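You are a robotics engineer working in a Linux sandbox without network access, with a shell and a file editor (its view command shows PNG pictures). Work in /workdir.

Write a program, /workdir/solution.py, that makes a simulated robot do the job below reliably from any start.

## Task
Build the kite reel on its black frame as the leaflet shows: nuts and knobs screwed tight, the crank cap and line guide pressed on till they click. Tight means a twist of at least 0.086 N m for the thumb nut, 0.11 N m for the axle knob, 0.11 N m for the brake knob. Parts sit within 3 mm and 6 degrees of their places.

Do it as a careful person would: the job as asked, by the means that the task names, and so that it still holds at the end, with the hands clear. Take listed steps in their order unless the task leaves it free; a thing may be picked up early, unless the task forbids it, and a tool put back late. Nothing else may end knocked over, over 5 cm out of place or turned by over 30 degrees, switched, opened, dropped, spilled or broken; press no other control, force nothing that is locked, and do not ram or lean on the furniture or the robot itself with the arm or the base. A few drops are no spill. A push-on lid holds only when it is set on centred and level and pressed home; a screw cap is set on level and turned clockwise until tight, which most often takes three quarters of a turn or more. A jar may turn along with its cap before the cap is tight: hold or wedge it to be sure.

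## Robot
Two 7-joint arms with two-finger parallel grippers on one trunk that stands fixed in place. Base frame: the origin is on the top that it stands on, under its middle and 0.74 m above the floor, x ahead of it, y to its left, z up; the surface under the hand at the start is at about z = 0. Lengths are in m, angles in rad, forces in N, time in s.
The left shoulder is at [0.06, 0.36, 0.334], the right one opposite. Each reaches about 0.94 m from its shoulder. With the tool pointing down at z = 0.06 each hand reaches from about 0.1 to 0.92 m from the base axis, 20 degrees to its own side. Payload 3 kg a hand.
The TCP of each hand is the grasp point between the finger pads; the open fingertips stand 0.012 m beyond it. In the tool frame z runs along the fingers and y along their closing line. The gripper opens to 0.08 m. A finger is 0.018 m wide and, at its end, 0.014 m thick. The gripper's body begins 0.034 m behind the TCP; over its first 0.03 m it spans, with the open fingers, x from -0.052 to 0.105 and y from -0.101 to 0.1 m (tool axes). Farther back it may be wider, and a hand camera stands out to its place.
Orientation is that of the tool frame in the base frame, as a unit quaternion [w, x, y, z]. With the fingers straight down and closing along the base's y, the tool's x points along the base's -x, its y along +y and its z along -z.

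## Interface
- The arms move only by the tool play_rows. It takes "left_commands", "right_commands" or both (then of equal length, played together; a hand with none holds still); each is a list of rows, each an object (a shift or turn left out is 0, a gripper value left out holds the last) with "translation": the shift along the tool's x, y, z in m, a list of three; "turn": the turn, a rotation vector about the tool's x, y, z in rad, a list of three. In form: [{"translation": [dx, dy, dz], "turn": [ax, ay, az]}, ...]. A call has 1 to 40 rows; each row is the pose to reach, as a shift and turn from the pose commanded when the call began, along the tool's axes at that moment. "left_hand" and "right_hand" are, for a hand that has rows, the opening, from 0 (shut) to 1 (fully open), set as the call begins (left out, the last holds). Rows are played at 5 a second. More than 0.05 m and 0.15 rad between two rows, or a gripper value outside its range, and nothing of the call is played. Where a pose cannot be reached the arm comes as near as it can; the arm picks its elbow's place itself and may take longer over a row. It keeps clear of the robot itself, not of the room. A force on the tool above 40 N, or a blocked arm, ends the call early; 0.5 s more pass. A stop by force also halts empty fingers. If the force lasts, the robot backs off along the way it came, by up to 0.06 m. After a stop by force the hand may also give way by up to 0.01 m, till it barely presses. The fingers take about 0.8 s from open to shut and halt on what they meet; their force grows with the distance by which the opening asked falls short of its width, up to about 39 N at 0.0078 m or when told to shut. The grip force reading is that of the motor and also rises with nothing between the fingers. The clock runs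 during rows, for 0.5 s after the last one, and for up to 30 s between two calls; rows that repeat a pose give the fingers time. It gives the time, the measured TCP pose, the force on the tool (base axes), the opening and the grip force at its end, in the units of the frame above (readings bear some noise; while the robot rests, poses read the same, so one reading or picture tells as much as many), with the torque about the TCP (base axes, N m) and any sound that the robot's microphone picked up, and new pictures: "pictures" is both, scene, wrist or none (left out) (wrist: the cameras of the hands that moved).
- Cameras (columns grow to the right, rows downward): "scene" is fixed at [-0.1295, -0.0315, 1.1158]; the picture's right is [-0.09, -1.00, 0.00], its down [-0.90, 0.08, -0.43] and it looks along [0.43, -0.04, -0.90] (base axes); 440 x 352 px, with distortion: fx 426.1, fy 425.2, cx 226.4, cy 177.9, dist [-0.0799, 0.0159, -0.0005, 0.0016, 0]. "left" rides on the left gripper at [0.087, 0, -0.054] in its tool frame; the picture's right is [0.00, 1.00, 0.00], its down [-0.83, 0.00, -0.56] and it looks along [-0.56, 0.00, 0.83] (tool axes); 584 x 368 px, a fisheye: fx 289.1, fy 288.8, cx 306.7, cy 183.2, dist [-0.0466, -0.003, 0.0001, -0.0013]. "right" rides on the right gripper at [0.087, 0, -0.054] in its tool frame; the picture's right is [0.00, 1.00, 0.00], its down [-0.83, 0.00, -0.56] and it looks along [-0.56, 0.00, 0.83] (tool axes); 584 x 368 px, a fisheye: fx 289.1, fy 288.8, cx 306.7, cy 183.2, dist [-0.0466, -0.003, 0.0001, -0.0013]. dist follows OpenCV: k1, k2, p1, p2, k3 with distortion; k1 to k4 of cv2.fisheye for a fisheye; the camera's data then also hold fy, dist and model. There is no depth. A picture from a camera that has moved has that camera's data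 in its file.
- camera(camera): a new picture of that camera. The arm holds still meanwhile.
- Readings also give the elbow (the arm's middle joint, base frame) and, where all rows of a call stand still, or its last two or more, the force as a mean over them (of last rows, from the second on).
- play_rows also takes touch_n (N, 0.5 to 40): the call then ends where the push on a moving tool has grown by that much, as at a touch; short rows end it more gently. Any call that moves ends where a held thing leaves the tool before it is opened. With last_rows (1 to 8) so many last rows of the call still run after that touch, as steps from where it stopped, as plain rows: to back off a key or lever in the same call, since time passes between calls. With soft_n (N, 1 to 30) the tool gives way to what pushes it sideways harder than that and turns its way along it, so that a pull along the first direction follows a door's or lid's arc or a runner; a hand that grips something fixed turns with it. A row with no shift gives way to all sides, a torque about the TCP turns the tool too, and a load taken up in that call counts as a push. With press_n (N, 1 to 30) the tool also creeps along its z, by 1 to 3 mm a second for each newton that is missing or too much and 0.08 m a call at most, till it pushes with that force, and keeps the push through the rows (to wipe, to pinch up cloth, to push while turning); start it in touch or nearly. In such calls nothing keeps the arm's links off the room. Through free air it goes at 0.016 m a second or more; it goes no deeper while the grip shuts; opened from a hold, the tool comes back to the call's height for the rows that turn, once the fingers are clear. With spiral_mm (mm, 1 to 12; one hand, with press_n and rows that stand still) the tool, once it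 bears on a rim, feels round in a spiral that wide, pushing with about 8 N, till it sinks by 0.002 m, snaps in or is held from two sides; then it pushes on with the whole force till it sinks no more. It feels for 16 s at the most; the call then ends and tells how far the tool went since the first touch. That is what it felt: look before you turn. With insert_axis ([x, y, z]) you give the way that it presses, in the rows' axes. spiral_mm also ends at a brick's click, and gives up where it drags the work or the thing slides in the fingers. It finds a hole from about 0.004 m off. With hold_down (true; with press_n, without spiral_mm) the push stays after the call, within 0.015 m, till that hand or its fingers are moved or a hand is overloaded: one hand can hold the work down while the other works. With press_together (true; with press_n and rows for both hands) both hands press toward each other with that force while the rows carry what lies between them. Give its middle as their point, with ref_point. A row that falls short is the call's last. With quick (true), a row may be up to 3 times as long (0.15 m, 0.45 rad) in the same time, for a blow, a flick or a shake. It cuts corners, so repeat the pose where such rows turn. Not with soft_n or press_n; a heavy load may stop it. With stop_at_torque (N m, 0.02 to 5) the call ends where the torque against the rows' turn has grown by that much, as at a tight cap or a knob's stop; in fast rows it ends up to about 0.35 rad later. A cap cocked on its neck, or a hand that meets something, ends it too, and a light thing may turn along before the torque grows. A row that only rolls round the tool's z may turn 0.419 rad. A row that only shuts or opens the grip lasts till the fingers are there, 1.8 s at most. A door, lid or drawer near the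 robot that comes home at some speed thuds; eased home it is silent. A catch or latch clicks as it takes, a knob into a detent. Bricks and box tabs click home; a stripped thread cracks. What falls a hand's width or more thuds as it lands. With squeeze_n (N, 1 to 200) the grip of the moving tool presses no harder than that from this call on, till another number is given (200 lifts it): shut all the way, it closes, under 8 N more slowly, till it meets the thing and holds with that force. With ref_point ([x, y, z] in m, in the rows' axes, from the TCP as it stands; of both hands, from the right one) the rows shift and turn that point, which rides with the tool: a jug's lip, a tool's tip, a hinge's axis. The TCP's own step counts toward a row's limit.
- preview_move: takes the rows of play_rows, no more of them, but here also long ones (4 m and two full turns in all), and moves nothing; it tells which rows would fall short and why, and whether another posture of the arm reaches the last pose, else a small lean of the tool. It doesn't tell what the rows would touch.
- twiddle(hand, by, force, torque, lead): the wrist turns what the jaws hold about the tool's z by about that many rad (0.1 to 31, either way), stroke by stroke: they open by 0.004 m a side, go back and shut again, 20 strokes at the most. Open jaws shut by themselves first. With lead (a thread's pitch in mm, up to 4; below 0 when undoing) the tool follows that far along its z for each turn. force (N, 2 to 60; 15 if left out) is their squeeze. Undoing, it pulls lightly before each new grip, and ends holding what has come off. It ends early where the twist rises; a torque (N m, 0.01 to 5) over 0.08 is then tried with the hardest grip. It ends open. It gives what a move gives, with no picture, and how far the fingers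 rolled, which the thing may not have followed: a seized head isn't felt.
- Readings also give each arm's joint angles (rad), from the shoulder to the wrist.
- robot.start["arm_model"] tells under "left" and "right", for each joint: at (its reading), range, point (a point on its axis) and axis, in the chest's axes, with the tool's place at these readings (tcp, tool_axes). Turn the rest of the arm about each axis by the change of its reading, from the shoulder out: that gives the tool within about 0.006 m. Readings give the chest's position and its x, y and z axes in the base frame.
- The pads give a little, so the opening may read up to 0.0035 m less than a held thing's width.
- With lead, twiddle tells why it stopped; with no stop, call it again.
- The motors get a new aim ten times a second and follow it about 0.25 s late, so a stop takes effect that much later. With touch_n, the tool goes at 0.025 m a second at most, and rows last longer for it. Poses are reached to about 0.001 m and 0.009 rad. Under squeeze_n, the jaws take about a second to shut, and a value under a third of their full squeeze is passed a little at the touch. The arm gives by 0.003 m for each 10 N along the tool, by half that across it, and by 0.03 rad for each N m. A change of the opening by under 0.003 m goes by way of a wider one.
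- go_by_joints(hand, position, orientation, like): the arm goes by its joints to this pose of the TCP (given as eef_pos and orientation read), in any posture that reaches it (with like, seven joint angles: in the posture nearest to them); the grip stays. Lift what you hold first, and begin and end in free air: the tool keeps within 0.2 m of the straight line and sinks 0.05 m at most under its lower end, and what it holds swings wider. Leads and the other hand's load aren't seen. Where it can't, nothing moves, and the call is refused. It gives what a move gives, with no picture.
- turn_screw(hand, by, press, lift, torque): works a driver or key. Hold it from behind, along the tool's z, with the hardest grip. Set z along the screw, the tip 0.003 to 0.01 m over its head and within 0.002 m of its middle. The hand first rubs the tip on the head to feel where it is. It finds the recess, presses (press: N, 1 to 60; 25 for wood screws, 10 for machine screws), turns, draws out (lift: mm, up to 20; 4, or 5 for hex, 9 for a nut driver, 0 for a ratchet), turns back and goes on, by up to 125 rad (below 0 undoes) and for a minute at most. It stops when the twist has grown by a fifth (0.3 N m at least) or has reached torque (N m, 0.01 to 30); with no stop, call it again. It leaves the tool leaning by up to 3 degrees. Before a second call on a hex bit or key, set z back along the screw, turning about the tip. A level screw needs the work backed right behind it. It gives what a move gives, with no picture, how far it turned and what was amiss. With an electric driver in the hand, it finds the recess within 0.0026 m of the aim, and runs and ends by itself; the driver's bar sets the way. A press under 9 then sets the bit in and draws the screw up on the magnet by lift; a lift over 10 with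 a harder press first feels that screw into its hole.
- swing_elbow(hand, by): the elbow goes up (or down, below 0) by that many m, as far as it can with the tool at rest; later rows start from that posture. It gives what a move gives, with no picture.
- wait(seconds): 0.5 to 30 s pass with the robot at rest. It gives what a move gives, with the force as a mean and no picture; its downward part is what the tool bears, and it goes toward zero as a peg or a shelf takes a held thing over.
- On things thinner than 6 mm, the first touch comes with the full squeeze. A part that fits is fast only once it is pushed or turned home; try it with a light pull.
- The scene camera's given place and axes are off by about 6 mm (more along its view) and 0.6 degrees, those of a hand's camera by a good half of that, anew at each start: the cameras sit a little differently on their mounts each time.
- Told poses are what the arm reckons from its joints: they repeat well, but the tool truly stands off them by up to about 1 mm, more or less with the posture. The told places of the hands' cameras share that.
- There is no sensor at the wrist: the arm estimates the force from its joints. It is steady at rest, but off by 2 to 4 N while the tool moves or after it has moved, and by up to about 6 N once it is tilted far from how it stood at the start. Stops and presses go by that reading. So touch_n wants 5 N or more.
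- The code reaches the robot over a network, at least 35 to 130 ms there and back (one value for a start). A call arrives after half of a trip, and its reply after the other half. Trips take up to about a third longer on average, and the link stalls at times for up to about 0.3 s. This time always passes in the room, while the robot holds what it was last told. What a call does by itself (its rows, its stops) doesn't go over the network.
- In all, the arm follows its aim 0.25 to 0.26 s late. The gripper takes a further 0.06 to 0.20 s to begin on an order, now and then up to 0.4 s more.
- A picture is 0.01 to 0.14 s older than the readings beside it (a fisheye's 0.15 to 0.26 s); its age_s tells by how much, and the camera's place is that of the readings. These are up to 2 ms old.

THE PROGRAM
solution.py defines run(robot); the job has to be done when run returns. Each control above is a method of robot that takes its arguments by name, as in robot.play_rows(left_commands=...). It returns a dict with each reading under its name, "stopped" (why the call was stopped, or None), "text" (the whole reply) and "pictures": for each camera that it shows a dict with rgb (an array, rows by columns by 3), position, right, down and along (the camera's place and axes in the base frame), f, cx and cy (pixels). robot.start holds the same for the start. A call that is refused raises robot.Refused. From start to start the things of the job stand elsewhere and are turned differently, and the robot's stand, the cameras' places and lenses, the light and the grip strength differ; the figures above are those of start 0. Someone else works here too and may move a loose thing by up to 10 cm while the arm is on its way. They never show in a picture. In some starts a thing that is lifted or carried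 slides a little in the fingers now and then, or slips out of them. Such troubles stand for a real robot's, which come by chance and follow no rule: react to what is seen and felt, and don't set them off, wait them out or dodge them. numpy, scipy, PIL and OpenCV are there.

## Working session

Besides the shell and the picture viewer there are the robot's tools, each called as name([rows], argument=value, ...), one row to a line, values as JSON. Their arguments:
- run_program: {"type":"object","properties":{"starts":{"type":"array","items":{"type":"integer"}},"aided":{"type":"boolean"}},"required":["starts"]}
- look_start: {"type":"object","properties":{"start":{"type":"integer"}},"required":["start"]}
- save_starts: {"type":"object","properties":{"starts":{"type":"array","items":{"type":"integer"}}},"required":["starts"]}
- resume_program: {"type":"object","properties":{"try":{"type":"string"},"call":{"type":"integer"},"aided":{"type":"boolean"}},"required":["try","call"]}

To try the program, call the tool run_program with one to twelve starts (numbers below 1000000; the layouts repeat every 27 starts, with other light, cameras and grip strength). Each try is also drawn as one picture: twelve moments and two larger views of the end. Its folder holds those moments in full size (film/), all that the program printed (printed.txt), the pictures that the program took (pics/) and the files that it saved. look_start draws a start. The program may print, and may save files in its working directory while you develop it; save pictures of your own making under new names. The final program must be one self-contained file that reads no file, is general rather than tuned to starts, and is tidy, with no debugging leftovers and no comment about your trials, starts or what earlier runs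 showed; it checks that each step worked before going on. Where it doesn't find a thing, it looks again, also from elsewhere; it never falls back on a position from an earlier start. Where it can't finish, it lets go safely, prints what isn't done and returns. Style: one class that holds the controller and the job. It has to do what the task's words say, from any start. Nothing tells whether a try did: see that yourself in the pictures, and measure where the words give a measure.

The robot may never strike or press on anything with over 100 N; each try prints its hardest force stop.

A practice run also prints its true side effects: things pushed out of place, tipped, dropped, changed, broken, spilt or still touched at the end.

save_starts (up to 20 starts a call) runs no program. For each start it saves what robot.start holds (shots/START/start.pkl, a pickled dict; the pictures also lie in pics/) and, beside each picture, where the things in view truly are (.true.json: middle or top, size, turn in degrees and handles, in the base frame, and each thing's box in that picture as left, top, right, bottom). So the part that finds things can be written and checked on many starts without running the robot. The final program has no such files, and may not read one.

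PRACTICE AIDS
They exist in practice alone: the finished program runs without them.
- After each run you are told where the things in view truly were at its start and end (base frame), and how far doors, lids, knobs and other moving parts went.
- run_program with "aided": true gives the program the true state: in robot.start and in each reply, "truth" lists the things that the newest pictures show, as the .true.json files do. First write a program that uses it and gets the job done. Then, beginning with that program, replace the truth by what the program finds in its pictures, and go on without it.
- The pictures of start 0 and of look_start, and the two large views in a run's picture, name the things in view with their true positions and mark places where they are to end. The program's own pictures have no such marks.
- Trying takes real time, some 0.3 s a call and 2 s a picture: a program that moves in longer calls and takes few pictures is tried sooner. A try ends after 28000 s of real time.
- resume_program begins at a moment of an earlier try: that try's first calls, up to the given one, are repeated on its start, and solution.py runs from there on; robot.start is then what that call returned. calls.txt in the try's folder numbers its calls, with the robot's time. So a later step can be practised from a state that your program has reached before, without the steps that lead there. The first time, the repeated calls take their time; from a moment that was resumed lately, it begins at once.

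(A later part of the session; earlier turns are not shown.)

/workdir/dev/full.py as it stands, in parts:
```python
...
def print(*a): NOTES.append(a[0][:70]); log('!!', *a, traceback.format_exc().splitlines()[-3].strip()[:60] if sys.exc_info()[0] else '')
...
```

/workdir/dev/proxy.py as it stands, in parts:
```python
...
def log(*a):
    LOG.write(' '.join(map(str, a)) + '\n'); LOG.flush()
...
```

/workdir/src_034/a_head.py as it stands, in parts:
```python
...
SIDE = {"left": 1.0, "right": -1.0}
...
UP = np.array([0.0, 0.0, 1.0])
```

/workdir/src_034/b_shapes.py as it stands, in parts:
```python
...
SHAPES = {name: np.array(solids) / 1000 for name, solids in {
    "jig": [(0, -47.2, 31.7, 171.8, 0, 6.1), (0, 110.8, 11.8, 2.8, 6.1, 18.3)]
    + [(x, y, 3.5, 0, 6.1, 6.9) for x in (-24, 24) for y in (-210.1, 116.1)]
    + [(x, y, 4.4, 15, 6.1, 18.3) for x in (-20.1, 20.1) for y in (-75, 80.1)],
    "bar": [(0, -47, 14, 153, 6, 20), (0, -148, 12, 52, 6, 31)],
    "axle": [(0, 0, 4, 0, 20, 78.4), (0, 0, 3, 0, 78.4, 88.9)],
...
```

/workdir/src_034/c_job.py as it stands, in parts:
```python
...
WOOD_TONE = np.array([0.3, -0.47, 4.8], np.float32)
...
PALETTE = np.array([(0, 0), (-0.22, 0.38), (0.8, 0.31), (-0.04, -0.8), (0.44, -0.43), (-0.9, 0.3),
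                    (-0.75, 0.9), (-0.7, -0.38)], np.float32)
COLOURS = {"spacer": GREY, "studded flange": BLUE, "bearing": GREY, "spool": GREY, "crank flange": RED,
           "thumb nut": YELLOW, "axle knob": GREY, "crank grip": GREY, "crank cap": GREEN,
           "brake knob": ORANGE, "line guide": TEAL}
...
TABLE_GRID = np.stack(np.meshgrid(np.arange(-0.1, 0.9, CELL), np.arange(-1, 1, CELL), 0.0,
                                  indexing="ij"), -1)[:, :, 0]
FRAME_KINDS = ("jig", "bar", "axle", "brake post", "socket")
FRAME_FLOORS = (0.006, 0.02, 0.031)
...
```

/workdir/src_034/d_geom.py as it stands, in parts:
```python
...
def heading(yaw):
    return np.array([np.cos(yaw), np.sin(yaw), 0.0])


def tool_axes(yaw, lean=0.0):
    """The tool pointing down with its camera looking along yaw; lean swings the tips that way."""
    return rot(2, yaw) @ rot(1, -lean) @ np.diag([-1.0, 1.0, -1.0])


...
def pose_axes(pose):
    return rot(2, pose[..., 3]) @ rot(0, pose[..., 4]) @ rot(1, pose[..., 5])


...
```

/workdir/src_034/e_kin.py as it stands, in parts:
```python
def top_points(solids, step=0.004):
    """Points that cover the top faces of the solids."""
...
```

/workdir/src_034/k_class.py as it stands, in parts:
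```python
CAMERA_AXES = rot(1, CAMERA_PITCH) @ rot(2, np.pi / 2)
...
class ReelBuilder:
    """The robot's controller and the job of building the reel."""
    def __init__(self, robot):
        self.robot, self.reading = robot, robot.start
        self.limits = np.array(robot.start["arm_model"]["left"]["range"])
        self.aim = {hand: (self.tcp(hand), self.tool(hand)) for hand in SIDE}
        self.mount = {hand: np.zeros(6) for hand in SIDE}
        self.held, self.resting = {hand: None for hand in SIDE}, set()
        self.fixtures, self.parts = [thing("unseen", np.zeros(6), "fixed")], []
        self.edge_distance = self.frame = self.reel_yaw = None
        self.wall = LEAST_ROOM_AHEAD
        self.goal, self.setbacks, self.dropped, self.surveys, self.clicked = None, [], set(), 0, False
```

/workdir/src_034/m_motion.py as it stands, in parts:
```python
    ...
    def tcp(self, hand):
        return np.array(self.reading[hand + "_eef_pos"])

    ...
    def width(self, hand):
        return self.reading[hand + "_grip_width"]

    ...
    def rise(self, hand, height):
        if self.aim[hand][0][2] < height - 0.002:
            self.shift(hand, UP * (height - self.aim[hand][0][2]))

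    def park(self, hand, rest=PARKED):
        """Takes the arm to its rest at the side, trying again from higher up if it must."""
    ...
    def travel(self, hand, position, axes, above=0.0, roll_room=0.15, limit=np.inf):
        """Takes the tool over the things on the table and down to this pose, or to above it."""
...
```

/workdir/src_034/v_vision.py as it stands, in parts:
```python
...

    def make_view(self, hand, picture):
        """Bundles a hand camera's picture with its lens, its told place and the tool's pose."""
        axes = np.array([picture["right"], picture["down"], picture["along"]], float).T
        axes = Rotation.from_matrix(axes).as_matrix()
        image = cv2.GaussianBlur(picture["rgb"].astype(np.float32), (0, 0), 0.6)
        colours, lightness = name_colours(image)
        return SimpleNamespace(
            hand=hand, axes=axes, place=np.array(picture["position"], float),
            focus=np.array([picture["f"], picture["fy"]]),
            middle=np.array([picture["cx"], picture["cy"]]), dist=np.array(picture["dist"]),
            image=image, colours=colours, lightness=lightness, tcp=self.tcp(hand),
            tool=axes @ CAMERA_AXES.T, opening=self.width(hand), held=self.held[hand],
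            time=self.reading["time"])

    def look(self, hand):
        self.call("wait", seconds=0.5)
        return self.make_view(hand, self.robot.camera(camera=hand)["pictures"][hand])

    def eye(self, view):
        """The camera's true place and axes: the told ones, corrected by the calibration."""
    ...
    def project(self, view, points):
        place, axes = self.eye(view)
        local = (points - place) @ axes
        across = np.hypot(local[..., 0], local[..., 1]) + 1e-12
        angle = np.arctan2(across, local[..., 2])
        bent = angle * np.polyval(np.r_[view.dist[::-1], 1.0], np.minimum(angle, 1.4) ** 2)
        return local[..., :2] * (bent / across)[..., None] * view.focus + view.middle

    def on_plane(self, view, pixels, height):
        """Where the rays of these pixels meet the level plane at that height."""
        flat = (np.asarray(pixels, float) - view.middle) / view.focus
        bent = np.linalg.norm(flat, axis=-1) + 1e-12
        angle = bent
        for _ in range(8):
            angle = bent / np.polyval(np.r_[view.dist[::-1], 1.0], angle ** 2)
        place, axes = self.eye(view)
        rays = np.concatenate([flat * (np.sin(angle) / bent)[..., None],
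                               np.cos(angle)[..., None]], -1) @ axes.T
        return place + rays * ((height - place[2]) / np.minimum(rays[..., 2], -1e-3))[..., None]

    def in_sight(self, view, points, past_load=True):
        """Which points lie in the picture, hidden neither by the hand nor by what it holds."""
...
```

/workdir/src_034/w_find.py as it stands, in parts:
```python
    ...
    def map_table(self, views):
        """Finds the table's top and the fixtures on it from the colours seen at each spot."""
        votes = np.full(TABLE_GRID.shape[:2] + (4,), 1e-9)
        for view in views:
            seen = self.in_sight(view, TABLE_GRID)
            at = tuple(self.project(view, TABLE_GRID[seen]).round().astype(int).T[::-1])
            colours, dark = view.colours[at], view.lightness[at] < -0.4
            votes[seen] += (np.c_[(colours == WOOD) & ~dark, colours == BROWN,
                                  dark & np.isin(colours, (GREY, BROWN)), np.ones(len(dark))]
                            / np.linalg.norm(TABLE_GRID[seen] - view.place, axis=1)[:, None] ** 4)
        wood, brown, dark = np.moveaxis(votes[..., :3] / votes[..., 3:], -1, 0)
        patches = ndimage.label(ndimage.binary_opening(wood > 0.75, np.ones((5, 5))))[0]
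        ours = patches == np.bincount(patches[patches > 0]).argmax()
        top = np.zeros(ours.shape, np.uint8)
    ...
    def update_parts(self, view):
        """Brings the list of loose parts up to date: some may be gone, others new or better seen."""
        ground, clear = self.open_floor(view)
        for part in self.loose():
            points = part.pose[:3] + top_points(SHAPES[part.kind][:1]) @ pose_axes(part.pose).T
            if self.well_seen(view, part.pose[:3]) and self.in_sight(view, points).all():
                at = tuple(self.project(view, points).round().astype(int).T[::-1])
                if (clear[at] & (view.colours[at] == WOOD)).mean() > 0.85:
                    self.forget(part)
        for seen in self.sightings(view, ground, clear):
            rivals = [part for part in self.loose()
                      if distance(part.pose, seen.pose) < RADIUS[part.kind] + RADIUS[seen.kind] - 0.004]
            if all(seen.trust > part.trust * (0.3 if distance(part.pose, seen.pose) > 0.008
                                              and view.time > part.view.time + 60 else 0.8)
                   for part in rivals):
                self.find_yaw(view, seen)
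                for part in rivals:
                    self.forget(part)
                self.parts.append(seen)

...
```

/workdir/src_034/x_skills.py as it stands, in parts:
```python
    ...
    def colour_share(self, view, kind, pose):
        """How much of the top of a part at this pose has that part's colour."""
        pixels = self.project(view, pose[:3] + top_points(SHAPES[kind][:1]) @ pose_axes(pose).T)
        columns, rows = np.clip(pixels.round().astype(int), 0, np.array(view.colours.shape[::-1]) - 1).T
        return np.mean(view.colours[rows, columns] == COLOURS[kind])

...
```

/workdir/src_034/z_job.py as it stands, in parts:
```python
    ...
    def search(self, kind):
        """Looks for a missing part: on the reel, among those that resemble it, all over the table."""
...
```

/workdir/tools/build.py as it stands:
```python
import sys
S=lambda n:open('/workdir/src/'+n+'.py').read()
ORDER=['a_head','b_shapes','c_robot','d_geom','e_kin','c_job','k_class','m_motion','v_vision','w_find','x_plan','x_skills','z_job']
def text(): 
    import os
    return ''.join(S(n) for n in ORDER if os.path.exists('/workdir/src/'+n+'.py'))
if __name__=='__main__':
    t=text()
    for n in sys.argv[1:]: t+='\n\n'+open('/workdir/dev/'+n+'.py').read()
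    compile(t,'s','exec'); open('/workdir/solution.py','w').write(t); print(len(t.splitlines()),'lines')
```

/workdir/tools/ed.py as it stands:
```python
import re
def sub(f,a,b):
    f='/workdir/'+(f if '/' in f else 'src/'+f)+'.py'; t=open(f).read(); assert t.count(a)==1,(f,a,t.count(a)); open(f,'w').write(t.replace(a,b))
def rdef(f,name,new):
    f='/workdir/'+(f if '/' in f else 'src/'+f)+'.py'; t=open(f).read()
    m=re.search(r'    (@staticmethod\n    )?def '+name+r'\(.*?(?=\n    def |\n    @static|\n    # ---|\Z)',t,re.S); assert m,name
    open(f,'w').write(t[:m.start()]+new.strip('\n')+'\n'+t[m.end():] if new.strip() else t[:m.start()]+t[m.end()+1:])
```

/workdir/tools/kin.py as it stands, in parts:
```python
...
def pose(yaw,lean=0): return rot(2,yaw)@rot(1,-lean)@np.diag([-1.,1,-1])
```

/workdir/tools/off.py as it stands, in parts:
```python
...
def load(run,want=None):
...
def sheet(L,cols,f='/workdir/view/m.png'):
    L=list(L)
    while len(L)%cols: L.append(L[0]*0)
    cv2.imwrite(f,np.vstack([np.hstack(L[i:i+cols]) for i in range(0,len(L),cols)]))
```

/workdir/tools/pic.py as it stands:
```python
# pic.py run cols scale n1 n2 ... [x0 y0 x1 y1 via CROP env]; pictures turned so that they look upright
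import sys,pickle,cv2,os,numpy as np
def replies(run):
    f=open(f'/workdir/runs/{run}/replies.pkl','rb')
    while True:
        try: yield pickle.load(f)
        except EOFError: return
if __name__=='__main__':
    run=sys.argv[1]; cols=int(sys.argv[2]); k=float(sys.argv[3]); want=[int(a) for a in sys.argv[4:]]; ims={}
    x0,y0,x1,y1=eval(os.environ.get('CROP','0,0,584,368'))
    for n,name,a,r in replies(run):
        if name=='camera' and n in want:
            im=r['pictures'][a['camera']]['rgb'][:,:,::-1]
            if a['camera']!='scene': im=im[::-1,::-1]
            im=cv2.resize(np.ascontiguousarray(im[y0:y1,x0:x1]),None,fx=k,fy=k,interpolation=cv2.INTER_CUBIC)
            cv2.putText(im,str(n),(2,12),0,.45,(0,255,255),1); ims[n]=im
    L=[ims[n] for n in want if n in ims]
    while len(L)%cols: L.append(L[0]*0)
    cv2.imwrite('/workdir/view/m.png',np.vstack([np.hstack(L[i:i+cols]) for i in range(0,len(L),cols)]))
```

View /workdir/view/m.png

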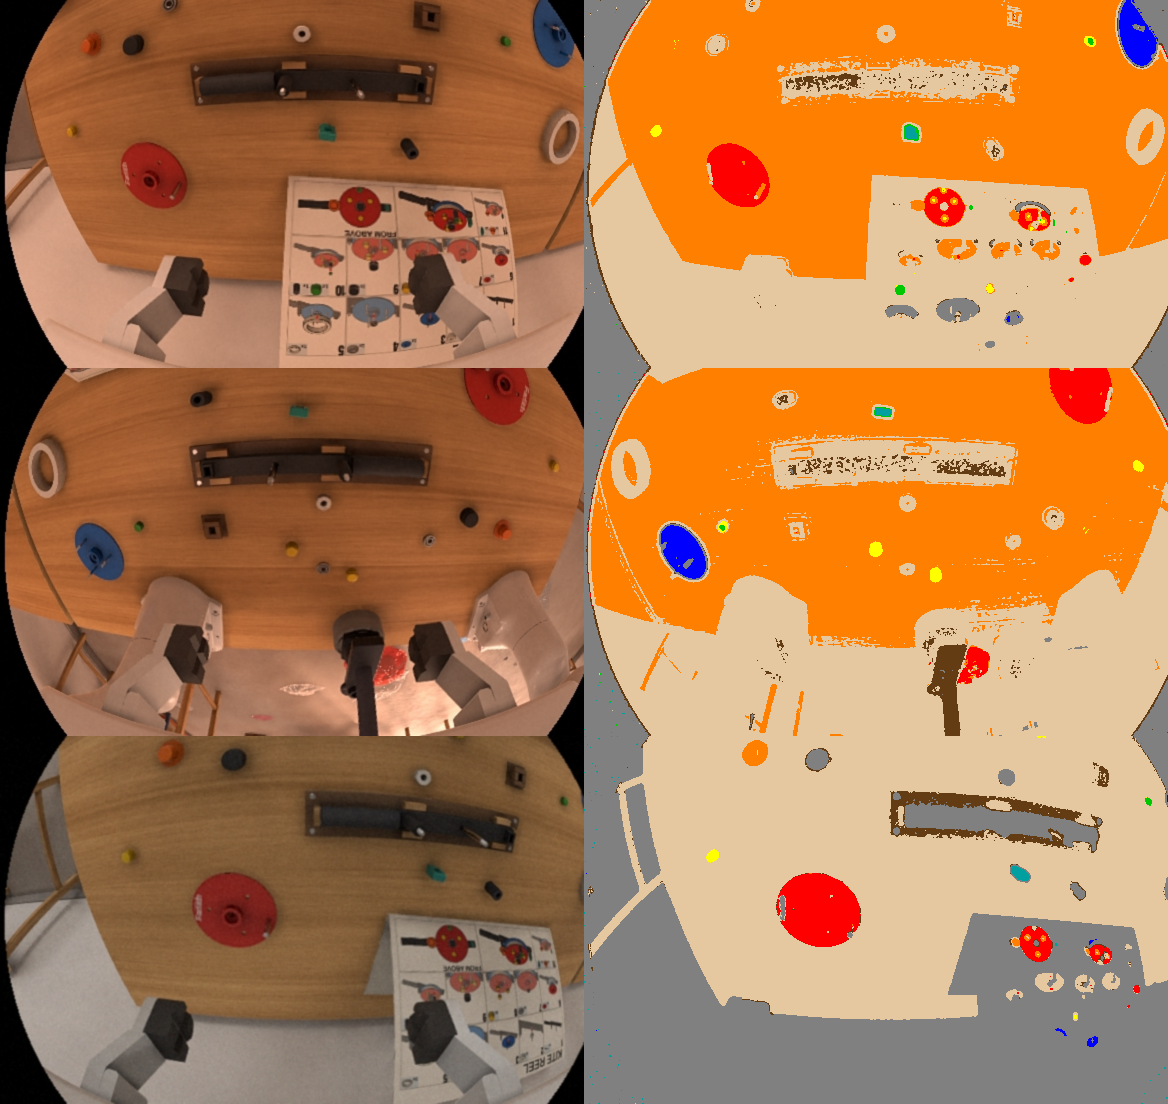

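```bash
cd /workdir/tools; cat > t7.py <<'E'
from off import *
import glob,os
def tone(b,v):
    logs=np.log(v.image+6); tones=np.dstack([logs[...,0]-logs[...,1],logs[...,2]-logs[...,1],logs[...,1]])
    spots=TABLE_GRID[50:150:2,100:400:2].reshape(-1,3); spots=spots[b.in_sight(v,spots)]
    at=tuple(b.project(v,spots).round().astype(int).T[::-1])
    return np.median(tones[at],0),len(spots)
R=[]
for s in sorted(glob.glob('/workdir/shots/*/start.pkl'),key=lambda s:int(s.split('/')[-2])):
    st=pickle.load(open(s,'rb')); b=ReelBuilder(SimpleNamespace(start=st))
    for h in SIDE:
        t,n=tone(b,b.make_view(h,st['pictures'][h])); R.append((*t,n))
        if n<500: print(s,h,t,n)
R=np.array(R); print(np.percentile(R,[0,2,10,50,90,98,100],axis=0))
for run in ('034_start90','034_start103'):
    b,V=load(run,lambda k:k<70 or k%7==0)
    for v in list(V.values())[:24]: print(run,v.n,v.hand,v.tcp[2].round(2),*tone(b,v))
E
python3 t7.py
```

```text
/workdir/shots/1/start.pkl left [ 0.34 -0.5   4.78] 70
/workdir/shots/3/start.pkl right [ 0.21 -0.4   4.84] 162
/workdir/shots/6/start.pkl left [ 0.23 -0.39  4.7 ] 340
/workdir/shots/7/start.pkl left [nan nan nan] 0
/workdir/shots/9/start.pkl right [ 0.33 -0.53  4.56] 48
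/workdir/shots/12/start.pkl left [ 0.32 -0.48  4.76] 456
/workdir/shots/15/start.pkl left [ 0.26 -0.48  4.96] 211
/workdir/shots/28/start.pkl left [ 0.32 -0.5   4.79] 341
/workdir/shots/29/start.pkl left [ 0.29 -0.44  4.81] 329
/workdir/shots/33/start.pkl left [ 0.16 -0.37  4.78] 138
/workdir/shots/35/start.pkl right [ 0.08 -0.07  4.69] 21
/workdir/shots/37/start.pkl left [ 0.24 -0.37  4.77] 117
/workdir/shots/38/start.pkl left [ 0.28 -0.39  4.69] 258
[[    nan     nan     nan    0.  ]
 [    nan     nan     nan   36.66]
 [    nan     nan     nan  253.3 ]
 [    nan     nan     nan 1350.  ]
 [    nan     nan     nan 2358.3 ]
 [    nan     nan     nan 3030.08]
 [    nan     nan     nan 3317.  ]]
034_start90 10 left 0.33 [ 0.53 -0.59  4.51] 2747
034_start90 14 left 0.33 [ 0.53 -0.6   4.54] 5312
034_start90 17 left 0.33 [ 0.53 -0.59  4.43] 4575
034_start90 20 left 0.33 [ 0.53 -0.58  4.53] 6828
034_start90 23 left 0.33 [ 0.52 -0.56  4.57] 5919
034_start90 27 left 0.33 [ 0.52 -0.56  4.53] 3350
034_start90 31 right 0.33 [ 0.31 -0.46  4.57] 2599
034_start90 35 right 0.33 [ 0.31 -0.45  4.57] 5249
034_start90 38 right 0.33 [ 0.31 -0.45  4.45] 4815
034_start90 41 right 0.33 [ 0.31 -0.44  4.6 ] 7007
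034_start90 44 right 0.33 [ 0.31 -0.43  4.49] 6610
034_start90 48 right 0.33 [ 0.31 -0.44  4.52] 3783
034_start90 54 left 0.33 [ 0.53 -0.6   4.5 ] 1213
034_start90 58 left 0.33 [ 0.53 -0.6   4.43] 4392
034_start90 61 left 0.33 [ 0.53 -0.59  4.49] 5179
034_start90 64 left 0.33 [ 0.52 -0.57  4.58] 5944
034_start90 67 left 0.33 [ 0.52 -0.55  4.58] 6162
034_start90 70 left 0.33 [ 0.52 -0.55  4.51] 7123
034_start90 84 right 0.33 [ 0.31 -0.45  4.55] 4180
034_start90 91 right 0.33 [ 0.3  -0.41  4.65] 856
034_start90 126 right 0.33 [ 0.31 -0.45  4.53] 5831
034_start90 154 left 0.33 [ 0.52 -0.56  4.52] 4738
034_start90 168 right 0.33 [ 0.31 -0.45  4.47] 5450
034_start90 175 right 0.33 [ 0.31 -0.43  4.66] 1940
034_start103 10 left 0.33 [ 0.29 -0.44  4.76] 2760
034_start103 14 left 0.33 [ 0.29 -0.45  4.7 ] 5354
034_start103 17 left 0.33 [ 0.29 -0.42  4.85] 4584
034_start103 20 left 0.33 [ 0.29 -0.43  4.76] 6840
034_start103 23 left 0.33 [ 0.28 -0.41  4.79] 5979
034_start103 27 left 0.33 [ 0.28 -0.38  4.76] 3337
034_start103 31 right 0.33 [ 0.27 -0.43  4.82] 2567
034_start103 35 right 0.33 [ 0.28 -0.43  4.69] 5197
034_start103 38 right 0.33 [ 0.27 -0.41  4.77] 4820
034_start103 41 right 0.33 [ 0.27 -0.41  4.85] 7016
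034_start103 44 right 0.33 [ 0.26 -0.4   4.86] 6601
034_start103 48 right 0.33 [ 0.27 -0.4   4.89] 3798
034_start103 53 right 0.19 [ 0.28 -0.42  4.65] 3752
034_start103 57 right 0.12 [ 0.28 -0.41  4.72] 2629
034_start103 62 right 0.14 [ 0.27 -0.41  4.73] 3750
034_start103 67 right 0.12 [ 0.27 -0.41  4.63] 2971
034_start103 77 right 0.15 [ 0.27 -0.39  4.66] 4240
034_start103 168 right 0.04 [ 0.27 -0.37  4.53] 1152
034_start103 224 left 0.1 [ 0.29 -0.44  4.72] 1520
034_start103 273 left 0.13 [ 0.29 -0.41  4.73] 3640
034_start103 315 left 0.16 [ 0.29 -0.43  4.71] 3367
034_start103 343 right 0.07 [ 0.28 -0.42  4.63] 895
034_start103 406 left 0.16 [ 0.29 -0.41  4.66] 3729
034_start103 483 right 0.1 [ 0.29 -0.39  4.55] 1229
numpy/_core/fromnumeric.py:3860: RuntimeWarning: Mean of empty slice.
  return _methods._mean(a, axis=axis, dtype=dtype,
numpy/_core/_methods.py:136: RuntimeWarning: invalid value encountered in divide
  ret = um.true_divide(
```

save_starts(starts=[40,41,42,43,44,45,46,47,48,49,50,51,52,53,55,57,58,60,61,62])

```text
shots/40: start.pkl, pics/000_scene.true.json, pics/000_right.true.json, pics/000_left.true.json
shots/41: start.pkl, pics/000_scene.true.json, pics/000_right.true.json, pics/000_left.true.json
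shots/42: start.pkl, pics/000_scene.true.json, pics/000_right.true.json, pics/000_left.true.json
shots/43: start.pkl, pics/000_scene.true.json, pics/000_right.true.json, pics/000_left.true.json
shots/44: start.pkl, pics/000_scene.true.json, pics/000_right.true.json, pics/000_left.true.json
shots/45: start.pkl, pics/000_scene.true.json, pics/000_right.true.json, pics/000_left.true.json
shots/46: start.pkl, pics/000_scene.true.json, pics/000_right.true.json, pics/000_left.true.json
shots/47: start.pkl, pics/000_scene.true.json, pics/000_right.true.json, pics/000_left.true.json
shots/48: start.pkl, pics/000_scene.true.json, pics/000_right.true.json, pics/000_left.true.json
shots/49: start.pkl, pics/000_scene.true.json, pics/000_right.true.json, pics/000_left.true.json
shots/50: start.pkl, pics/000_scene.true.json, pics/000_right.true.json, pics/000_left.true.json
shots/51: start.pkl, pics/000_scene.true.json, pics/000_right.true.json, pics/000_left.true.json
shots/52: start.pkl, pics/000_scene.true.json, pics/000_right.true.json, pics/000_left.true.json
shots/53: start.pkl, pics/000_scene.true.json, pics/000_right.true.json, pics/000_left.true.json
shots/55: start.pkl, pics/000_scene.true.json, pics/000_right.true.json, pics/000_left.true.json
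shots/57: start.pkl, pics/000_scene.true.json, pics/000_right.true.json, pics/000_left.true.json
shots/58: start.pkl, pics/000_scene.true.json, pics/000_right.true.json, pics/000_left.true.json
shots/60: start.pkl, pics/000_scene.true.json, pics/000_right.true.json, pics/000_left.true.json
shots/61: start.pkl, pics/000_scene.true.json, pics/000_right.true.json, pics/000_left.true.json
shots/62: start.pkl, pics/000_scene.true.json, pics/000_right.true.json, pics/000_left.true.json
```

```bash
cd /workdir/tools; cat > t7.py <<'E'
from off import *
import glob,os
def tone(b,v):
    logs=np.log(v.image+6); tones=np.dstack([logs[...,0]-logs[...,1],logs[...,2]-logs[...,1],logs[...,1]])
    spots=TABLE_GRID[50:150:2,100:400:2].reshape(-1,3); spots=spots[b.in_sight(v,spots)]
    at=tuple(b.project(v,spots).round().astype(int).T[::-1])
    return np.median(tones[at],0),len(spots)
R=[]
for s in sorted(glob.glob('/workdir/shots/*/start.pkl'),key=lambda s:int(s.split('/')[-2])):
    st=pickle.load(open(s,'rb')); b=ReelBuilder(SimpleNamespace(start=st))
    for h in SIDE:
        t,n=tone(b,b.make_view(h,st['pictures'][h]))
        if n>60: R.append((*t,n,int(s.split('/')[-2]),SIDE[h]))
R=np.array(R); print(np.percentile(R[:,:3],[0,2,10,50,90,98,100],axis=0))
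for k in range(3): print(R[np.argsort(R[:,k])][[0,1,2,-3,-2,-1]])
E
python3 t7.py 2>/dev/null; grep -n "name_colours\|WOOD_TONE\|lightness" ../src/*.py | cut -c1-140
```

```text
[[ 0.16 -0.56  4.47]
 [ 0.21 -0.53  4.52]
 [ 0.23 -0.5   4.65]
 [ 0.28 -0.45  4.8 ]
 [ 0.32 -0.39  4.96]
 [ 0.34 -0.37  5.01]
 [ 0.38 -0.37  5.15]]
[[   0.16   -0.37    4.78  138.     33.      1.  ]
 [   0.21   -0.4     4.51 1872.     20.     -1.  ]
 [   0.21   -0.4     4.84  162.      3.     -1.  ]
 [   0.34   -0.5     4.78   70.      1.      1.  ]
 [   0.35   -0.47    4.8  2974.     58.     -1.  ]
 [   0.38   -0.56    4.75  839.     12.     -1.  ]]
[[   0.38   -0.56    4.75  839.     12.     -1.  ]
 [   0.31   -0.54    4.7  3242.     47.     -1.  ]
 [   0.32   -0.53    4.9  1295.     47.      1.  ]
 [   0.24   -0.37    4.74 1504.     31.     -1.  ]
 [   0.24   -0.37    4.77  117.     37.      1.  ]
 [   0.16   -0.37    4.78  138.     33.      1.  ]]
[[   0.32   -0.53    4.47 1683.      0.     -1.  ]
 [   0.28   -0.41    4.5  2916.     26.      1.  ]
 [   0.21   -0.4     4.51 1872.     20.     -1.  ]
 [   0.24   -0.42    5.02  823.     48.      1.  ]
 [   0.24   -0.38    5.06 1929.     18.      1.  ]
 [   0.29   -0.44    5.15  672.      3.      1.  ]]
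../src/c_job.py:10:WOOD_TONE = np.array([0.3, -0.47, 4.8], np.float32)
../src/d_geom.py:162:def name_colours(image):
../src/d_geom.py:163:    """Each pixel's colour, as an index into PALETTE, and its lightness beside the table's wood."""
../src/d_geom.py:166:    woody = (np.abs(tones - WOOD_TONE) < [0.2, 0.25, 1.0]).all(-1)
../src/d_geom.py:167:    tones -= np.median(tones[woody], axis=0) if woody.sum() > 500 else WOOD_TONE
../src/v_vision.py:8:        colours, lightness = name_colours(image)
../src/v_vision.py:13:            image=image, colours=colours, lightness=lightness, tcp=self.tcp(hand),
../src/w_find.py:10:            colours, dark = view.colours[at], view.lightness[at] < -0.4
../src/w_find.py:95:                    lightness = view.lightness[box]
../src/w_find.py:96:                    yield colour, box, blob, np.median(lightness[blob]) - np.median(lightness[wood])
../src/w_find.py:101:        for colour, box, blob, lightness in self.patches(view, clear):
../src/w_find.py:104:                     and (colour != GREY or (kind in BLACK_KINDS) == (lightness < -0.53))]
../src/w_find.py:115:                    part.kind = "bearing" if contrast > 0.045 or away > 0.3 and lightness < 0.15 else "spacer"
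../src/w_find.py:177:        inner, seal, outer = np.split(cv2.remap(view.lightness, pixels, None, cv2.INTER_LINEAR), 3, 1)
../src/w_find.py:199:                hole, face = np.split(cv2.remap(view.lightness, pixels, None, cv2.INTER_LINEAR)[0], 2)
../src/z_job.py:78:            mask &= view.lightness > -0.4
```

```bash
cd /workdir/tools; cat > e4.py <<'E'
from ed import *
sub('d_geom','''def name_colours(image):
    """Each pixel's colour, as an index into PALETTE, and its lightness beside the table's wood."""
    logs = np.log(image + 6)
    tones = np.dstack([logs[..., 0] - logs[..., 1], logs[..., 2] - logs[..., 1], logs[..., 1]])
    woody = (np.abs(tones - WOOD_TONE) < [0.2, 0.25, 1.0]).all(-1)
    tones -= np.median(tones[woody], axis=0) if woody.sum() > 500 else WOOD_TONE
''','''def tones_of(image):
    logs = np.log(image + 6)
    return np.dstack([logs[..., 0] - logs[..., 1], logs[..., 2] - logs[..., 1], logs[..., 1]])


def name_colours(tones, wood):
    """Each pixel's colour, as an index into PALETTE, and its lightness beside the table's wood."""
    woody = (np.abs(tones - wood) < [0.2, 0.23, 1.0]).all(-1)
    tones = tones - (np.median(tones[woody], axis=0) if woody.sum() > 500 else wood)
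''')
sub('c_job','WOOD_TONE = np.array([0.3, -0.47, 4.8], np.float32)\n','')
sub('k_class','self.mount = {hand: np.zeros(6) for hand in SIDE}','self.mount, self.wood = {hand: np.zeros(6) for hand in SIDE}, {}')
rdef('v_vision','make_view','''
    def make_view(self, hand, picture):
        """Bundles a hand camera's picture with its lens, its told place and the tool's pose."""
        axes = np.array([picture["right"], picture["down"], picture["along"]], float).T
        axes = Rotation.from_matrix(axes).as_matrix()
        view = SimpleNamespace(
            hand=hand, axes=axes, place=np.array(picture["position"], float),
            focus=np.array([picture["f"], picture["fy"]]),
            middle=np.array([picture["cx"], picture["cy"]]), dist=np.array(picture["dist"]),
            image=cv2.GaussianBlur(picture["rgb"].astype(np.float32), (0, 0), 0.6),
            tcp=self.tcp(hand), tool=axes @ CAMERA_AXES.T, opening=self.width(hand),
            held=self.held[hand], time=self.reading["time"])
        tones = tones_of(view.image)
        if hand not in self.wood:
            spots = TABLE_MIDDLE[self.in_sight(view, TABLE_MIDDLE)]
            self.wood[hand] = np.median(tones[self.pixels_at(view, spots)], axis=0)
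        view.colours, view.lightness = name_colours(tones, self.wood[hand])
        return view
''')
sub('v_vision','''    def on_plane(self''','''    def pixels_at(self, view, points):
        """The rows and columns of the pixels that show these points."""
        pixels = self.project(view, points).round().astype(int)[:, ::-1]
        return tuple(np.clip(pixels, 0, np.array(view.image.shape[:2]) - 1).T)

    def on_plane(self''')
sub('w_find','at = tuple(self.project(view, TABLE_GRID[seen]).round().astype(int).T[::-1])','at = self.pixels_at(view, TABLE_GRID[seen])')
sub('w_find','at = tuple(self.project(view, points).round().astype(int).T[::-1])','at = self.pixels_at(view, points)')
sub('x_skills','''        pixels = self.project(view, pose[:3] + top_points(SHAPES[kind][:1]) @ pose_axes(pose).T)
        columns, rows = np.clip(pixels.round().astype(int), 0, np.array(view.colours.shape[::-1]) - 1).T
        return np.mean(view.colours[rows, columns] == COLOURS[kind])''','''        points = pose[:3] + top_points(SHAPES[kind][:1]) @ pose_axes(pose).T
        return np.mean(view.colours[self.pixels_at(view, points)] == COLOURS[kind])''')
sub('c_job','FRAME_KINDS =','TABLE_MIDDLE = TABLE_GRID[(np.abs(TABLE_GRID - [0.33, 0, 0]) < [0.17, 0.45, 1]).all(-1)]\nFRAME_KINDS =')
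sub('tools/off',"""            b=ReelBuilder(SimpleNamespace(start=st))
        if 'left_eef_pos' in r: b.reading=r
        if name=='camera' and a['camera']!='scene' and (want is None or want(n)):""","""            b=ReelBuilder(SimpleNamespace(start=st))
            if n: b.wood={h:np.array([.29,-.45,4.8],np.float32) for h in SIDE}
        if 'left_eef_pos' in r: b.reading=r
        if name=='camera' and a['camera']!='scene' and (want is None or want(n) or a['camera'] not in b.wood):""")
E
python3 e4.py; cat > t6.py <<'E'
from off import *
b,V=load('034_start90',lambda k:k<50)
S=[v for v in V.values() if v.tcp[2]>0.3][:12]
print(b.wood)
b.map_table(S); b.frame=b.fixtures[0].pose
for v in S: b.update_parts(v)
print([(f.kind,f.pose[:4]) for f in b.fixtures[4:]])
print([(p.kind,(p.pose[:2]*1000).round(),round(p.trust,1),p.view.hand) for p in b.parts])
cols=np.array([(160,200,230),(128,128,128),(0,0,255),(0,255,255),(0,128,255),(160,160,0),(255,0,0),(0,200,0),(20,60,100)],np.uint8)
L=[]
for v in (S[1],S[3]):
    L+=[np.clip(v.image,0,255).astype(np.uint8)[:,:,::-1],cols[v.colours]]
    b.parts=[]; b.update_parts(v); print([(p.kind,(p.pose[:2]*1000).round(),round(p.trust,1)) for p in b.parts])
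sheet(L,2)
E
python3 t6.py
cat > ../dev/probe.py <<'E'
np.set_printoptions(precision=3, suppress=True, linewidth=170)
import time
def run(robot):
    b = ReelBuilder(robot); b.fixtures=[]; b.wall=0.9
    for hand in SIDE: b.rise(hand, 0.33)
    b.park('left'); h='right'
    print(b.travel(h, np.array([.22,.14,.17]), tool_axes(1.3,.42)))
    start, frame = b.aim[h]
    def row(p,A): return {"translation": ((p-start)@frame).tolist(), "turn": Rotation.from_matrix(frame.T@A).as_rotvec().tolist()}
    for yaw,lean in ((1.3,.42),(1.57,.42),(-1.8,-.8),(-1.57,-1.1)):
        A=tool_axes(yaw,lean); t=time.time()
        r=robot.preview_move(right_commands=[row(np.array([.065,.24,z]),A) for z in (.2,.1,.02)])
        print(yaw,lean,time.time()-t,r['text'][:900],list(r))
E
cd ..; python3 tools/build.py probe
```

```text
{'left': array([ 0.53, -0.59,  4.49], dtype=float32), 'right': array([ 0.32, -0.46,  4.56], dtype=float32)}
[('socket', array([0.34, 0.14, 0.  , 0.  ])), ('stand', array([ 0.23,  0.25,  0.  , -0.13])), ('leaflet', array([ 0.51,  0.27,  0.  , -0.08]))]
[('thumb nut', array([197., 125.]), np.float64(1.4), 'left'), ('crank cap', array([242., 391.]), np.float64(0.9), 'left'), ('line guide', array([409., 110.]), np.float64(1.3), 'left'), ('spool', array([391., 603.]), np.float64(1.2), 'left'), ('studded flange', array([189., 525.]), np.float64(1.2), 'left'), ('bearing', array([158.,  81.]), np.float64(1.1), 'right'), ('crank grip', array([441., 246.]), np.float64(0.9), 'right'), ('spacer', array([278.,  83.]), np.float64(1.0), 'right'), ('axle knob', array([ 260., -168.]), np.float64(1.1), 'right'), ('bearing', array([ 211., -100.]), np.float64(1.1), 'right'), ('thumb nut', array([146.,  31.]), np.float64(1.0), 'right'), ('crank flange', array([ 498., -188.]), np.float64(1.4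), 'right'), ('thumb nut', array([ 383., -356.]), np.float64(1.3), 'right'), ('brake knob', array([ 236., -256.]), np.float64(1.0), 'right')]
[('bearing', array([ 207., -106.]), np.float64(1.0)), ('spacer', array([271.,  73.]), np.float64(1.2)), ('axle knob', array([ 255., -173.]), np.float64(0.8)), ('crank grip', array([432., 233.]), np.float64(1.0)), ('crank flange', array([ 490., -194.]), np.float64(0.9)), ('thumb nut', array([ 379., -362.]), np.float64(0.8)), ('brake knob', array([ 233., -263.]), np.float64(1.1)), ('line guide', array([406., 107.]), np.float64(1.1)), ('crank cap', array([239., 386.]), np.float64(0.8))]
[('crank grip', array([435., 238.]), np.float64(1.1)), ('spacer', array([274.,  76.]), np.float64(1.3)), ('axle knob', array([ 259., -168.]), np.float64(0.7)), ('bearing', array([ 211., -104.]), np.float64(1.0)), ('bearing', array([155.,  74.]), np.float64(0.9)), ('thumb nut', array([ 384., -352.]), np.float64(0.8)), ('thumb nut', array([198., 124.]), np.float64(1.1)), ('thumb nut', array([146.,  26.]), np.float64(1.0)), ('brake knob', array([ 239., -255.]), np.float64(0.7)), ('line guide', array([409., 110.]), np.float64(1.3)), ('crank cap', array([241., 391.]), np.float64(0.5))]
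1951 lines
```

run_program(starts=[99], aided=true)

```text
start 99: the program ran to its end; ended at 13 s after 11 calls; force stops 0; side effects: none; picture: runs/036_start99/film.png
truly, at the start (base frame, m): reel spacer middle [0.065, 0.241, 0.005], turned -22.0 degrees; studded flange middle [0.277, 0.241, 0.022], turned -95.0 degrees; line spool middle [0.221, 0.429, 0.013], turned 46.0 degrees; crank flange middle [0.26, -0.32, 0.023], turned -120.0 degrees; ball bearing middle [0.13, -0.068, 0.004], turned 62.0 degrees; ball bearing middle [0.174, -0.088, 0.004], turned 98.0 degrees; crank grip middle [0.176, -0.015, 0.017], turned 126.0 degrees; thumb nut middle [0.442, -0.282, 0.009], turned -95.0 degrees; thumb nut middle [0.071, -0.093, 0.009], turned -163.0 degrees; thumb nut middle [0.052, -0.244, 0.009], turned -18.0 degrees; brake knob middle [0.336, -0.147, 0.011], turned 38.0 degrees; line guide middle [0.032, 0.154, 0.02], turned -5.0 degrees; leaflet middle [0.511, -0.006, 0.133], turned -92.0 degrees; reel frame middle [0.235, -0.057, 0.048], turned -90.0 degrees
truly, at the end (base frame, m): reel spacer middle [0.065, 0.241, 0.005], turned -22.0 degrees; studded flange middle [0.277, 0.241, 0.022], turned -95.0 degrees; line spool middle [0.221, 0.429, 0.013], turned 46.0 degrees; crank flange middle [0.26, -0.32, 0.023], turned -120.0 degrees; ball bearing middle [0.13, -0.068, 0.004], turned 62.0 degrees; thumb nut middle [0.442, -0.282, 0.009], turned -95.0 degrees; thumb nut middle [0.071, -0.093, 0.009], turned -163.0 degrees; thumb nut middle [0.052, -0.244, 0.009], turned -18.0 degrees; brake knob middle [0.336, -0.147, 0.011], turned 38.0 degrees; crank cap middle [0.141, 0.032, 0.006], turned -57.0 degrees; line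 guide middle [0.032, 0.154, 0.02], turned -5.0 degrees; reel frame middle [0.235, -0.057, 0.048], turned -90.0 degrees; small hub middle [0.16, 0.91, 0.02], turned -80.0 degrees; leaflet middle [0.511, -0.006, 0.133], turned -92.0 degrees; large petal middle [0.149, 1.084, 0.029], turned -90.0 degrees; large petal middle [0.234, 1.084, 0.029], turned -90.0 degrees
True
1.3 0.42 0.4946269989013672 right hand would fall short: row 2, 3 (row 2: the arm would meet the robot's body; short by 0.025 m and 0.0 rad; no clear posture reaches the last pose from here; it does with the tool turned by [0.227, 0.105, 0.07] rad about the base axes) ['stopped', 'text', 'right hand would fall short', 'truth', 'pictures']
1.57 0.42 0.3417947292327881 right hand would fall short: row 3 (row 3: the arm would meet the robot's body; short by 0.079 m and 0.0 rad; no clear posture reaches the last pose from here; it does with the tool turned by [0.262, 0.0, 0.0] rad about the base axes) ['stopped', 'text', 'right hand would fall short', 'truth', 'pictures']
-1.8 -0.8 0.5308735370635986 right hand would fall short: row 1, 2, 3 (row 1: the arm would meet the robot's body; short by 0.009 m and 0.14 rad; no clear posture reaches the last pose from here; it does with the tool turned by [0.419, 0.175, 0.262] rad about the base axes) ['stopped', 'text', 'right hand would fall short', 'truth', 'pictures']
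-1.57 -1.1 0.5337519645690918 right hand would fall short: row 1, 2, 3 (row 1: the arm would meet the robot's body; short by 0.004 m and 0.052 rad; no clear posture reaches the last pose from here; it does with the tool turned by [0.0, 0.122, 0.227] rad about the base axes) ['stopped', 'text', 'right hand would fall short', 'truth', 'pictures']
```

View /workdir/view/m.png

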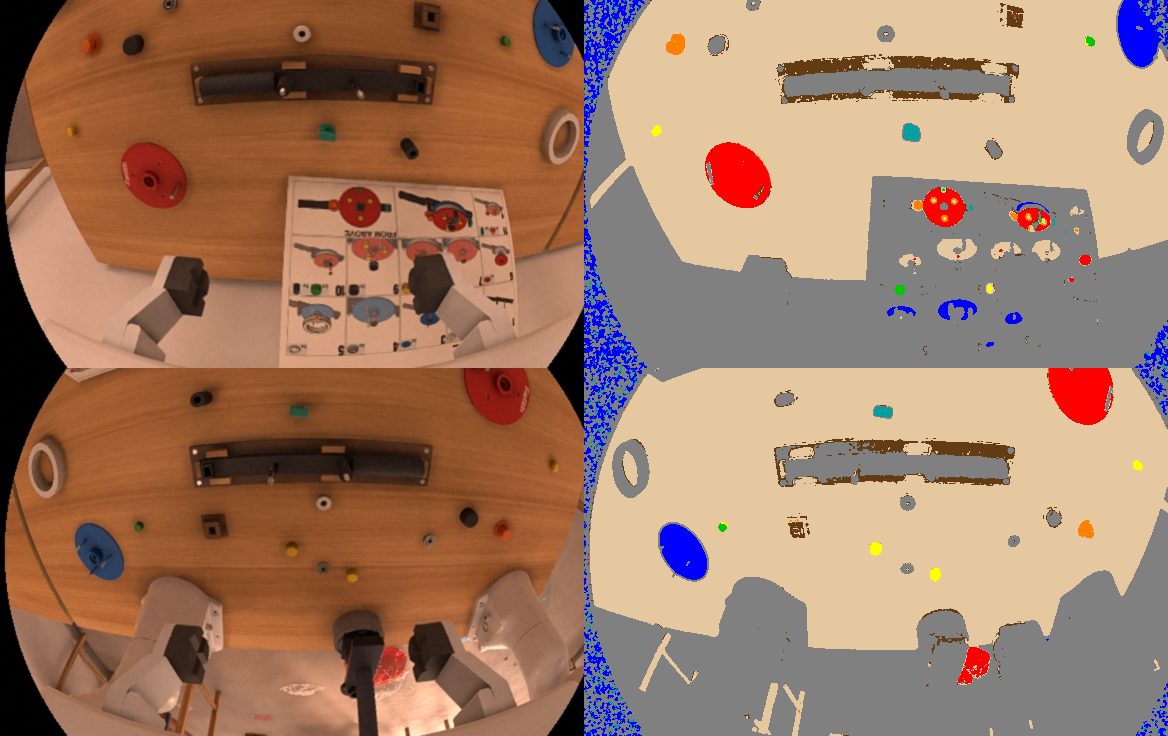

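```bash
cd /workdir; cat > dev/probe.py <<'E'
np.set_printoptions(precision=3, suppress=True, linewidth=170)
import time,re,pickle
def run(robot):
    b = ReelBuilder(robot); b.fixtures=[]; b.wall=0.9
    for hand in SIDE: b.rise(hand, 0.33)
    b.park('left'); h='right'; D=[]
    B=np.array([.06,.36,0])
    def scan(tag,phi,yaw,lean,z,target=None):
        start, frame = b.aim[h]; A=tool_axes(yaw,lean)
        row=lambda p:{"translation": ((p-start)@frame).tolist(), "turn": Rotation.from_matrix(frame.T@A).as_rotvec().tolist()}
        end=(B+.06*heading(phi) if target is None else target)+z*UP; far=end+(.2 if target is None else .12)*heading(phi)
        t=robot.preview_move(right_commands=[row(far),row(end)])['text']
        m=re.search(r'\(row (\d+): (.*?); short by ([\d.]+) m and ([\d.]+) rad',t)
        D.append((tag,phi,yaw,lean,z,end,m and (int(m[1]),m[2],float(m[3]),float(m[4])),t))
    for yaw0,lean0 in ((1.2,0.),(-1.5,-.8)):
        b.travel(h, np.array([.26,.14,.2]), tool_axes(yaw0,lean0))
        if yaw0>0:
            for phi in np.radians([-110,-100,-90,-80,-70,-60,-50,-40,-30,-15]):
                for z in (.02,):
                    scan('end',phi,phi+np.pi/2,0,z); scan('flat',phi,phi+np.pi,0,z); scan('lean',phi,phi+np.pi,.42,z)
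            for z in (.04,.06,.08,.09,.1,.11,.12,.14,.18):
                for phi in np.radians([-90,-60]): scan('z',phi,phi+np.pi,.42,z)
            for x in (.065,.03):
              for lean in (.2,.35,.42,.5):
                for d in range(-30,31,10): scan('part',-np.pi/2,np.radians(90+d),lean,.02,np.array([x,.3,0]))
        else:
            for phi in np.radians([-110,-100,-90,-80,-70,-60,-50,-40]): scan('cam',phi,phi,-.9,.02)
            for x in (.065,.03):
              for lean in (-.7,-.8,-.9,-1.0):
                for d in range(-50,51,10): scan('part',-np.pi/2,np.radians(-90+d),lean,.02,np.array([x,.3,0]))
    pickle.dump(D,open('scan.pkl','wb'))
E
python3 tools/build.py probe
```

```text
1969 lines
```

run_program(starts=[99], aided=true)

```text
start 99: the program ran to its end; ended at 32 s after 209 calls; force stops 0; side effects: none; picture: runs/037_start99/film.png
truly, at the start (base frame, m): reel spacer middle [0.065, 0.241, 0.005], turned -22.0 degrees; studded flange middle [0.277, 0.241, 0.022], turned -95.0 degrees; line spool middle [0.221, 0.429, 0.013], turned 46.0 degrees; crank flange middle [0.26, -0.32, 0.023], turned -120.0 degrees; ball bearing middle [0.13, -0.068, 0.004], turned 62.0 degrees; ball bearing middle [0.174, -0.088, 0.004], turned 98.0 degrees; crank grip middle [0.176, -0.015, 0.017], turned 126.0 degrees; thumb nut middle [0.442, -0.282, 0.009], turned -95.0 degrees; thumb nut middle [0.071, -0.093, 0.009], turned -163.0 degrees; thumb nut middle [0.052, -0.244, 0.009], turned -18.0 degrees; brake knob middle [0.336, -0.147, 0.011], turned 38.0 degrees; line guide middle [0.032, 0.154, 0.02], turned -5.0 degrees; leaflet middle [0.511, -0.006, 0.133], turned -92.0 degrees; reel frame middle [0.235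, -0.057, 0.048], turned -90.0 degrees
truly, at the end (base frame, m): reel spacer middle [0.065, 0.241, 0.005], turned -22.0 degrees; studded flange middle [0.277, 0.241, 0.022], turned -95.0 degrees; line spool middle [0.221, 0.429, 0.013], turned 46.0 degrees; crank flange middle [0.26, -0.32, 0.023], turned -120.0 degrees; ball bearing middle [0.13, -0.068, 0.004], turned 62.0 degrees; ball bearing middle [0.174, -0.088, 0.004], turned 98.0 degrees; crank grip middle [0.176, -0.015, 0.017], turned 126.0 degrees; thumb nut middle [0.442, -0.282, 0.009], turned -95.0 degrees; thumb nut middle [0.071, -0.093, 0.009], turned -163.0 degrees; thumb nut middle [0.052, -0.244, 0.009], turned -18.0 degrees; brake knob middle [0.336, -0.147, 0.011], turned 38.0 degrees; crank cap middle [0.141, 0.032, 0.006], turned -57.0 degrees; line guide middle [0.032, 0.154, 0.02], turned -5.0 degrees; reel frame middle [0.235, -0.057, 0.048], turned -90.0 degrees; leaflet middle [0.511, -0.006, 0.133], turned -92.0 degrees; small hub middle [0.16, 0.91, 0.02], turned -80.0 degrees
```

```bash
cd /workdir; python3 - <<'E'
import pickle,glob,numpy as np
D=pickle.load(open(sorted(glob.glob('runs/*/scan.pkl'))[-1],'rb'))
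last=None
for tag,phi,yaw,lean,z,end,m,t in D:
    r=None if not m else (f'{1000*(m[2]+.06):.0f}'+('' if m[0]==2 else '(1)')+('' if 'body' in m[1] else 'J')+('' if m[3]<.005 else 'r'))
    key=(tag,lean,round(end[0],3)) if tag=='part' else (tag in('end','flat','lean') and round(np.degrees(phi)) or tag)
    if key!=last: print('\n',key,end=': '); last=key
    print(f"{tag if tag in ('end','flat','lean') else ''}{round(np.degrees(yaw)) if tag in('part','cam') else (z,round(np.degrees(phi))) if tag=='z' else ''}={r}",end=' ')
E
```

```text
 -110: end=163(1)r flat=145(1) lean=179(1)r 
 -100: end=121(1)r flat=112(1)r lean=131(1)r 
 -90: end=69(1)r flat=155 lean=72(1)r 
 -80: end=207 flat=155 lean=133 
 -70: end=209 flat=156 lean=134 
 -60: end=208 flat=157 lean=133 
 -50: end=208 flat=157 lean=133 
 -40: end=209 flat=158 lean=134 
 -30: end=208 flat=157 lean=133 
 -15: end=208 flat=155 lean=133 
 z: (0.04, -90)=65(1)r (0.04, -60)=133 (0.06, -90)=131 (0.06, -60)=133 (0.08, -90)=131 (0.08, -60)=133 (0.09, -90)=129 (0.09, -60)=130 (0.1, -90)=110J (0.1, -60)=110 (0.11, -90)=110J (0.11, -60)=110J (0.12, -90)=110J (0.12, -60)=110J (0.14, -90)=118J (0.14, -60)=110J (0.18, -90)=116J (0.18, -60)=104J 
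 ('part', 0.2, np.float64(0.065)): 60=154 70=148 80=146 90=145 100=146 110=148 120=146 
 ('part', 0.35, np.float64(0.065)): 60=148 70=140 80=138 90=136 100=138 110=140 120=140 
 ('part', 0.42, np.float64(0.065)): 60=144 70=135 80=134 90=132 100=134 110=135 120=136 
 ('part', 0.5, np.float64(0.065)): 60=140 70=130 80=129 90=126 100=129 110=130 120=131 
 ('part', 0.2, np.float64(0.03)): 60=146 70=140 80=140 90=143 100=143 110=141 120=149 
 ('part', 0.35, np.float64(0.03)): 60=139 70=131 80=131 90=134 100=135 110=134 120=141 
 ('part', 0.42, np.float64(0.03)): 60=136 70=128 80=128 90=130 100=131 110=130 120=139 
 ('part', 0.5, np.float64(0.03)): 60=133 70=83(1)r 80=83(1)r 90=125 100=126 110=126 120=135 
 cam: -110=337(1)Jr -100=300(1)Jr -90=261(1)Jr -80=218(1)Jr -70=168(1)Jr -60=127 -50=127 -40=100(1)Jr 
 ('part', -0.7, np.float64(0.065)): -140=265(1)Jr -130=260(1)Jr -120=251(1)Jr -110=240(1)Jr -100=229(1)Jr -90=207(1)Jr -80=173(1)Jr -70=123(1)r -60=145 -50=141 -40=141 
 ('part', -0.8, np.float64(0.065)): -140=273(1)Jr -130=271(1)Jr -120=263(1)Jr -110=257(1)Jr -100=248(1)Jr -90=236(1)Jr -80=218(1)Jr -70=184(1)Jr -60=72(1)r -50=135 -40=140 
 ('part', -0.9, np.float64(0.065)): -140=282(1)Jr -130=278(1)Jr -120=273(1)Jr -110=268(1)Jr -100=261(1)Jr -90=251(1)Jr -80=237(1)Jr -70=215(1)Jr -60=162(1)Jr -50=128 -40=139 
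 ('part', -1.0, np.float64(0.065)): -140=286(1)Jr -130=283(1)Jr -120=279(1)Jr -110=274(1)Jr -100=269(1)Jr -90=261(1)Jr -80=251(1)Jr -70=230(1)Jr -60=196(1)Jr -50=126 -40=138 
 ('part', -0.7, np.float64(0.03)): -140=288(1)Jr -130=283(1)Jr -120=271(1)Jr -110=268(1)Jr -100=253(1)Jr -90=233(1)Jr -80=209(1)Jr -70=165(1)r -60=105(1)r -50=144 -40=161 
 ('part', -0.8, np.float64(0.03)): -140=298(1)Jr -130=294(1)Jr -120=288(1)Jr -110=281(1)Jr -100=270(1)Jr -90=258(1)Jr -80=244(1)Jr -70=209(1)Jr -60=148(1)Jr -50=140 -40=158 
 ('part', -0.9, np.float64(0.03)): -140=304(1)Jr -130=302(1)Jr -120=295(1)Jr -110=291(1)Jr -100=283(1)Jr -90=275(1)Jr -80=258(1)Jr -70=244(1)Jr -60=209(1)Jr -50=71(1)r -40=154 
 ('part', -1.0, np.float64(0.03)): -140=310(1)Jr -130=307(1)Jr -120=304(1)Jr -110=299(1)Jr -100=293(1)Jr -90=283(1)Jr -80=275(1)Jr -70=258(1)Jr -60=233(1)Jr -50=148(1)Jr -40=150 
```

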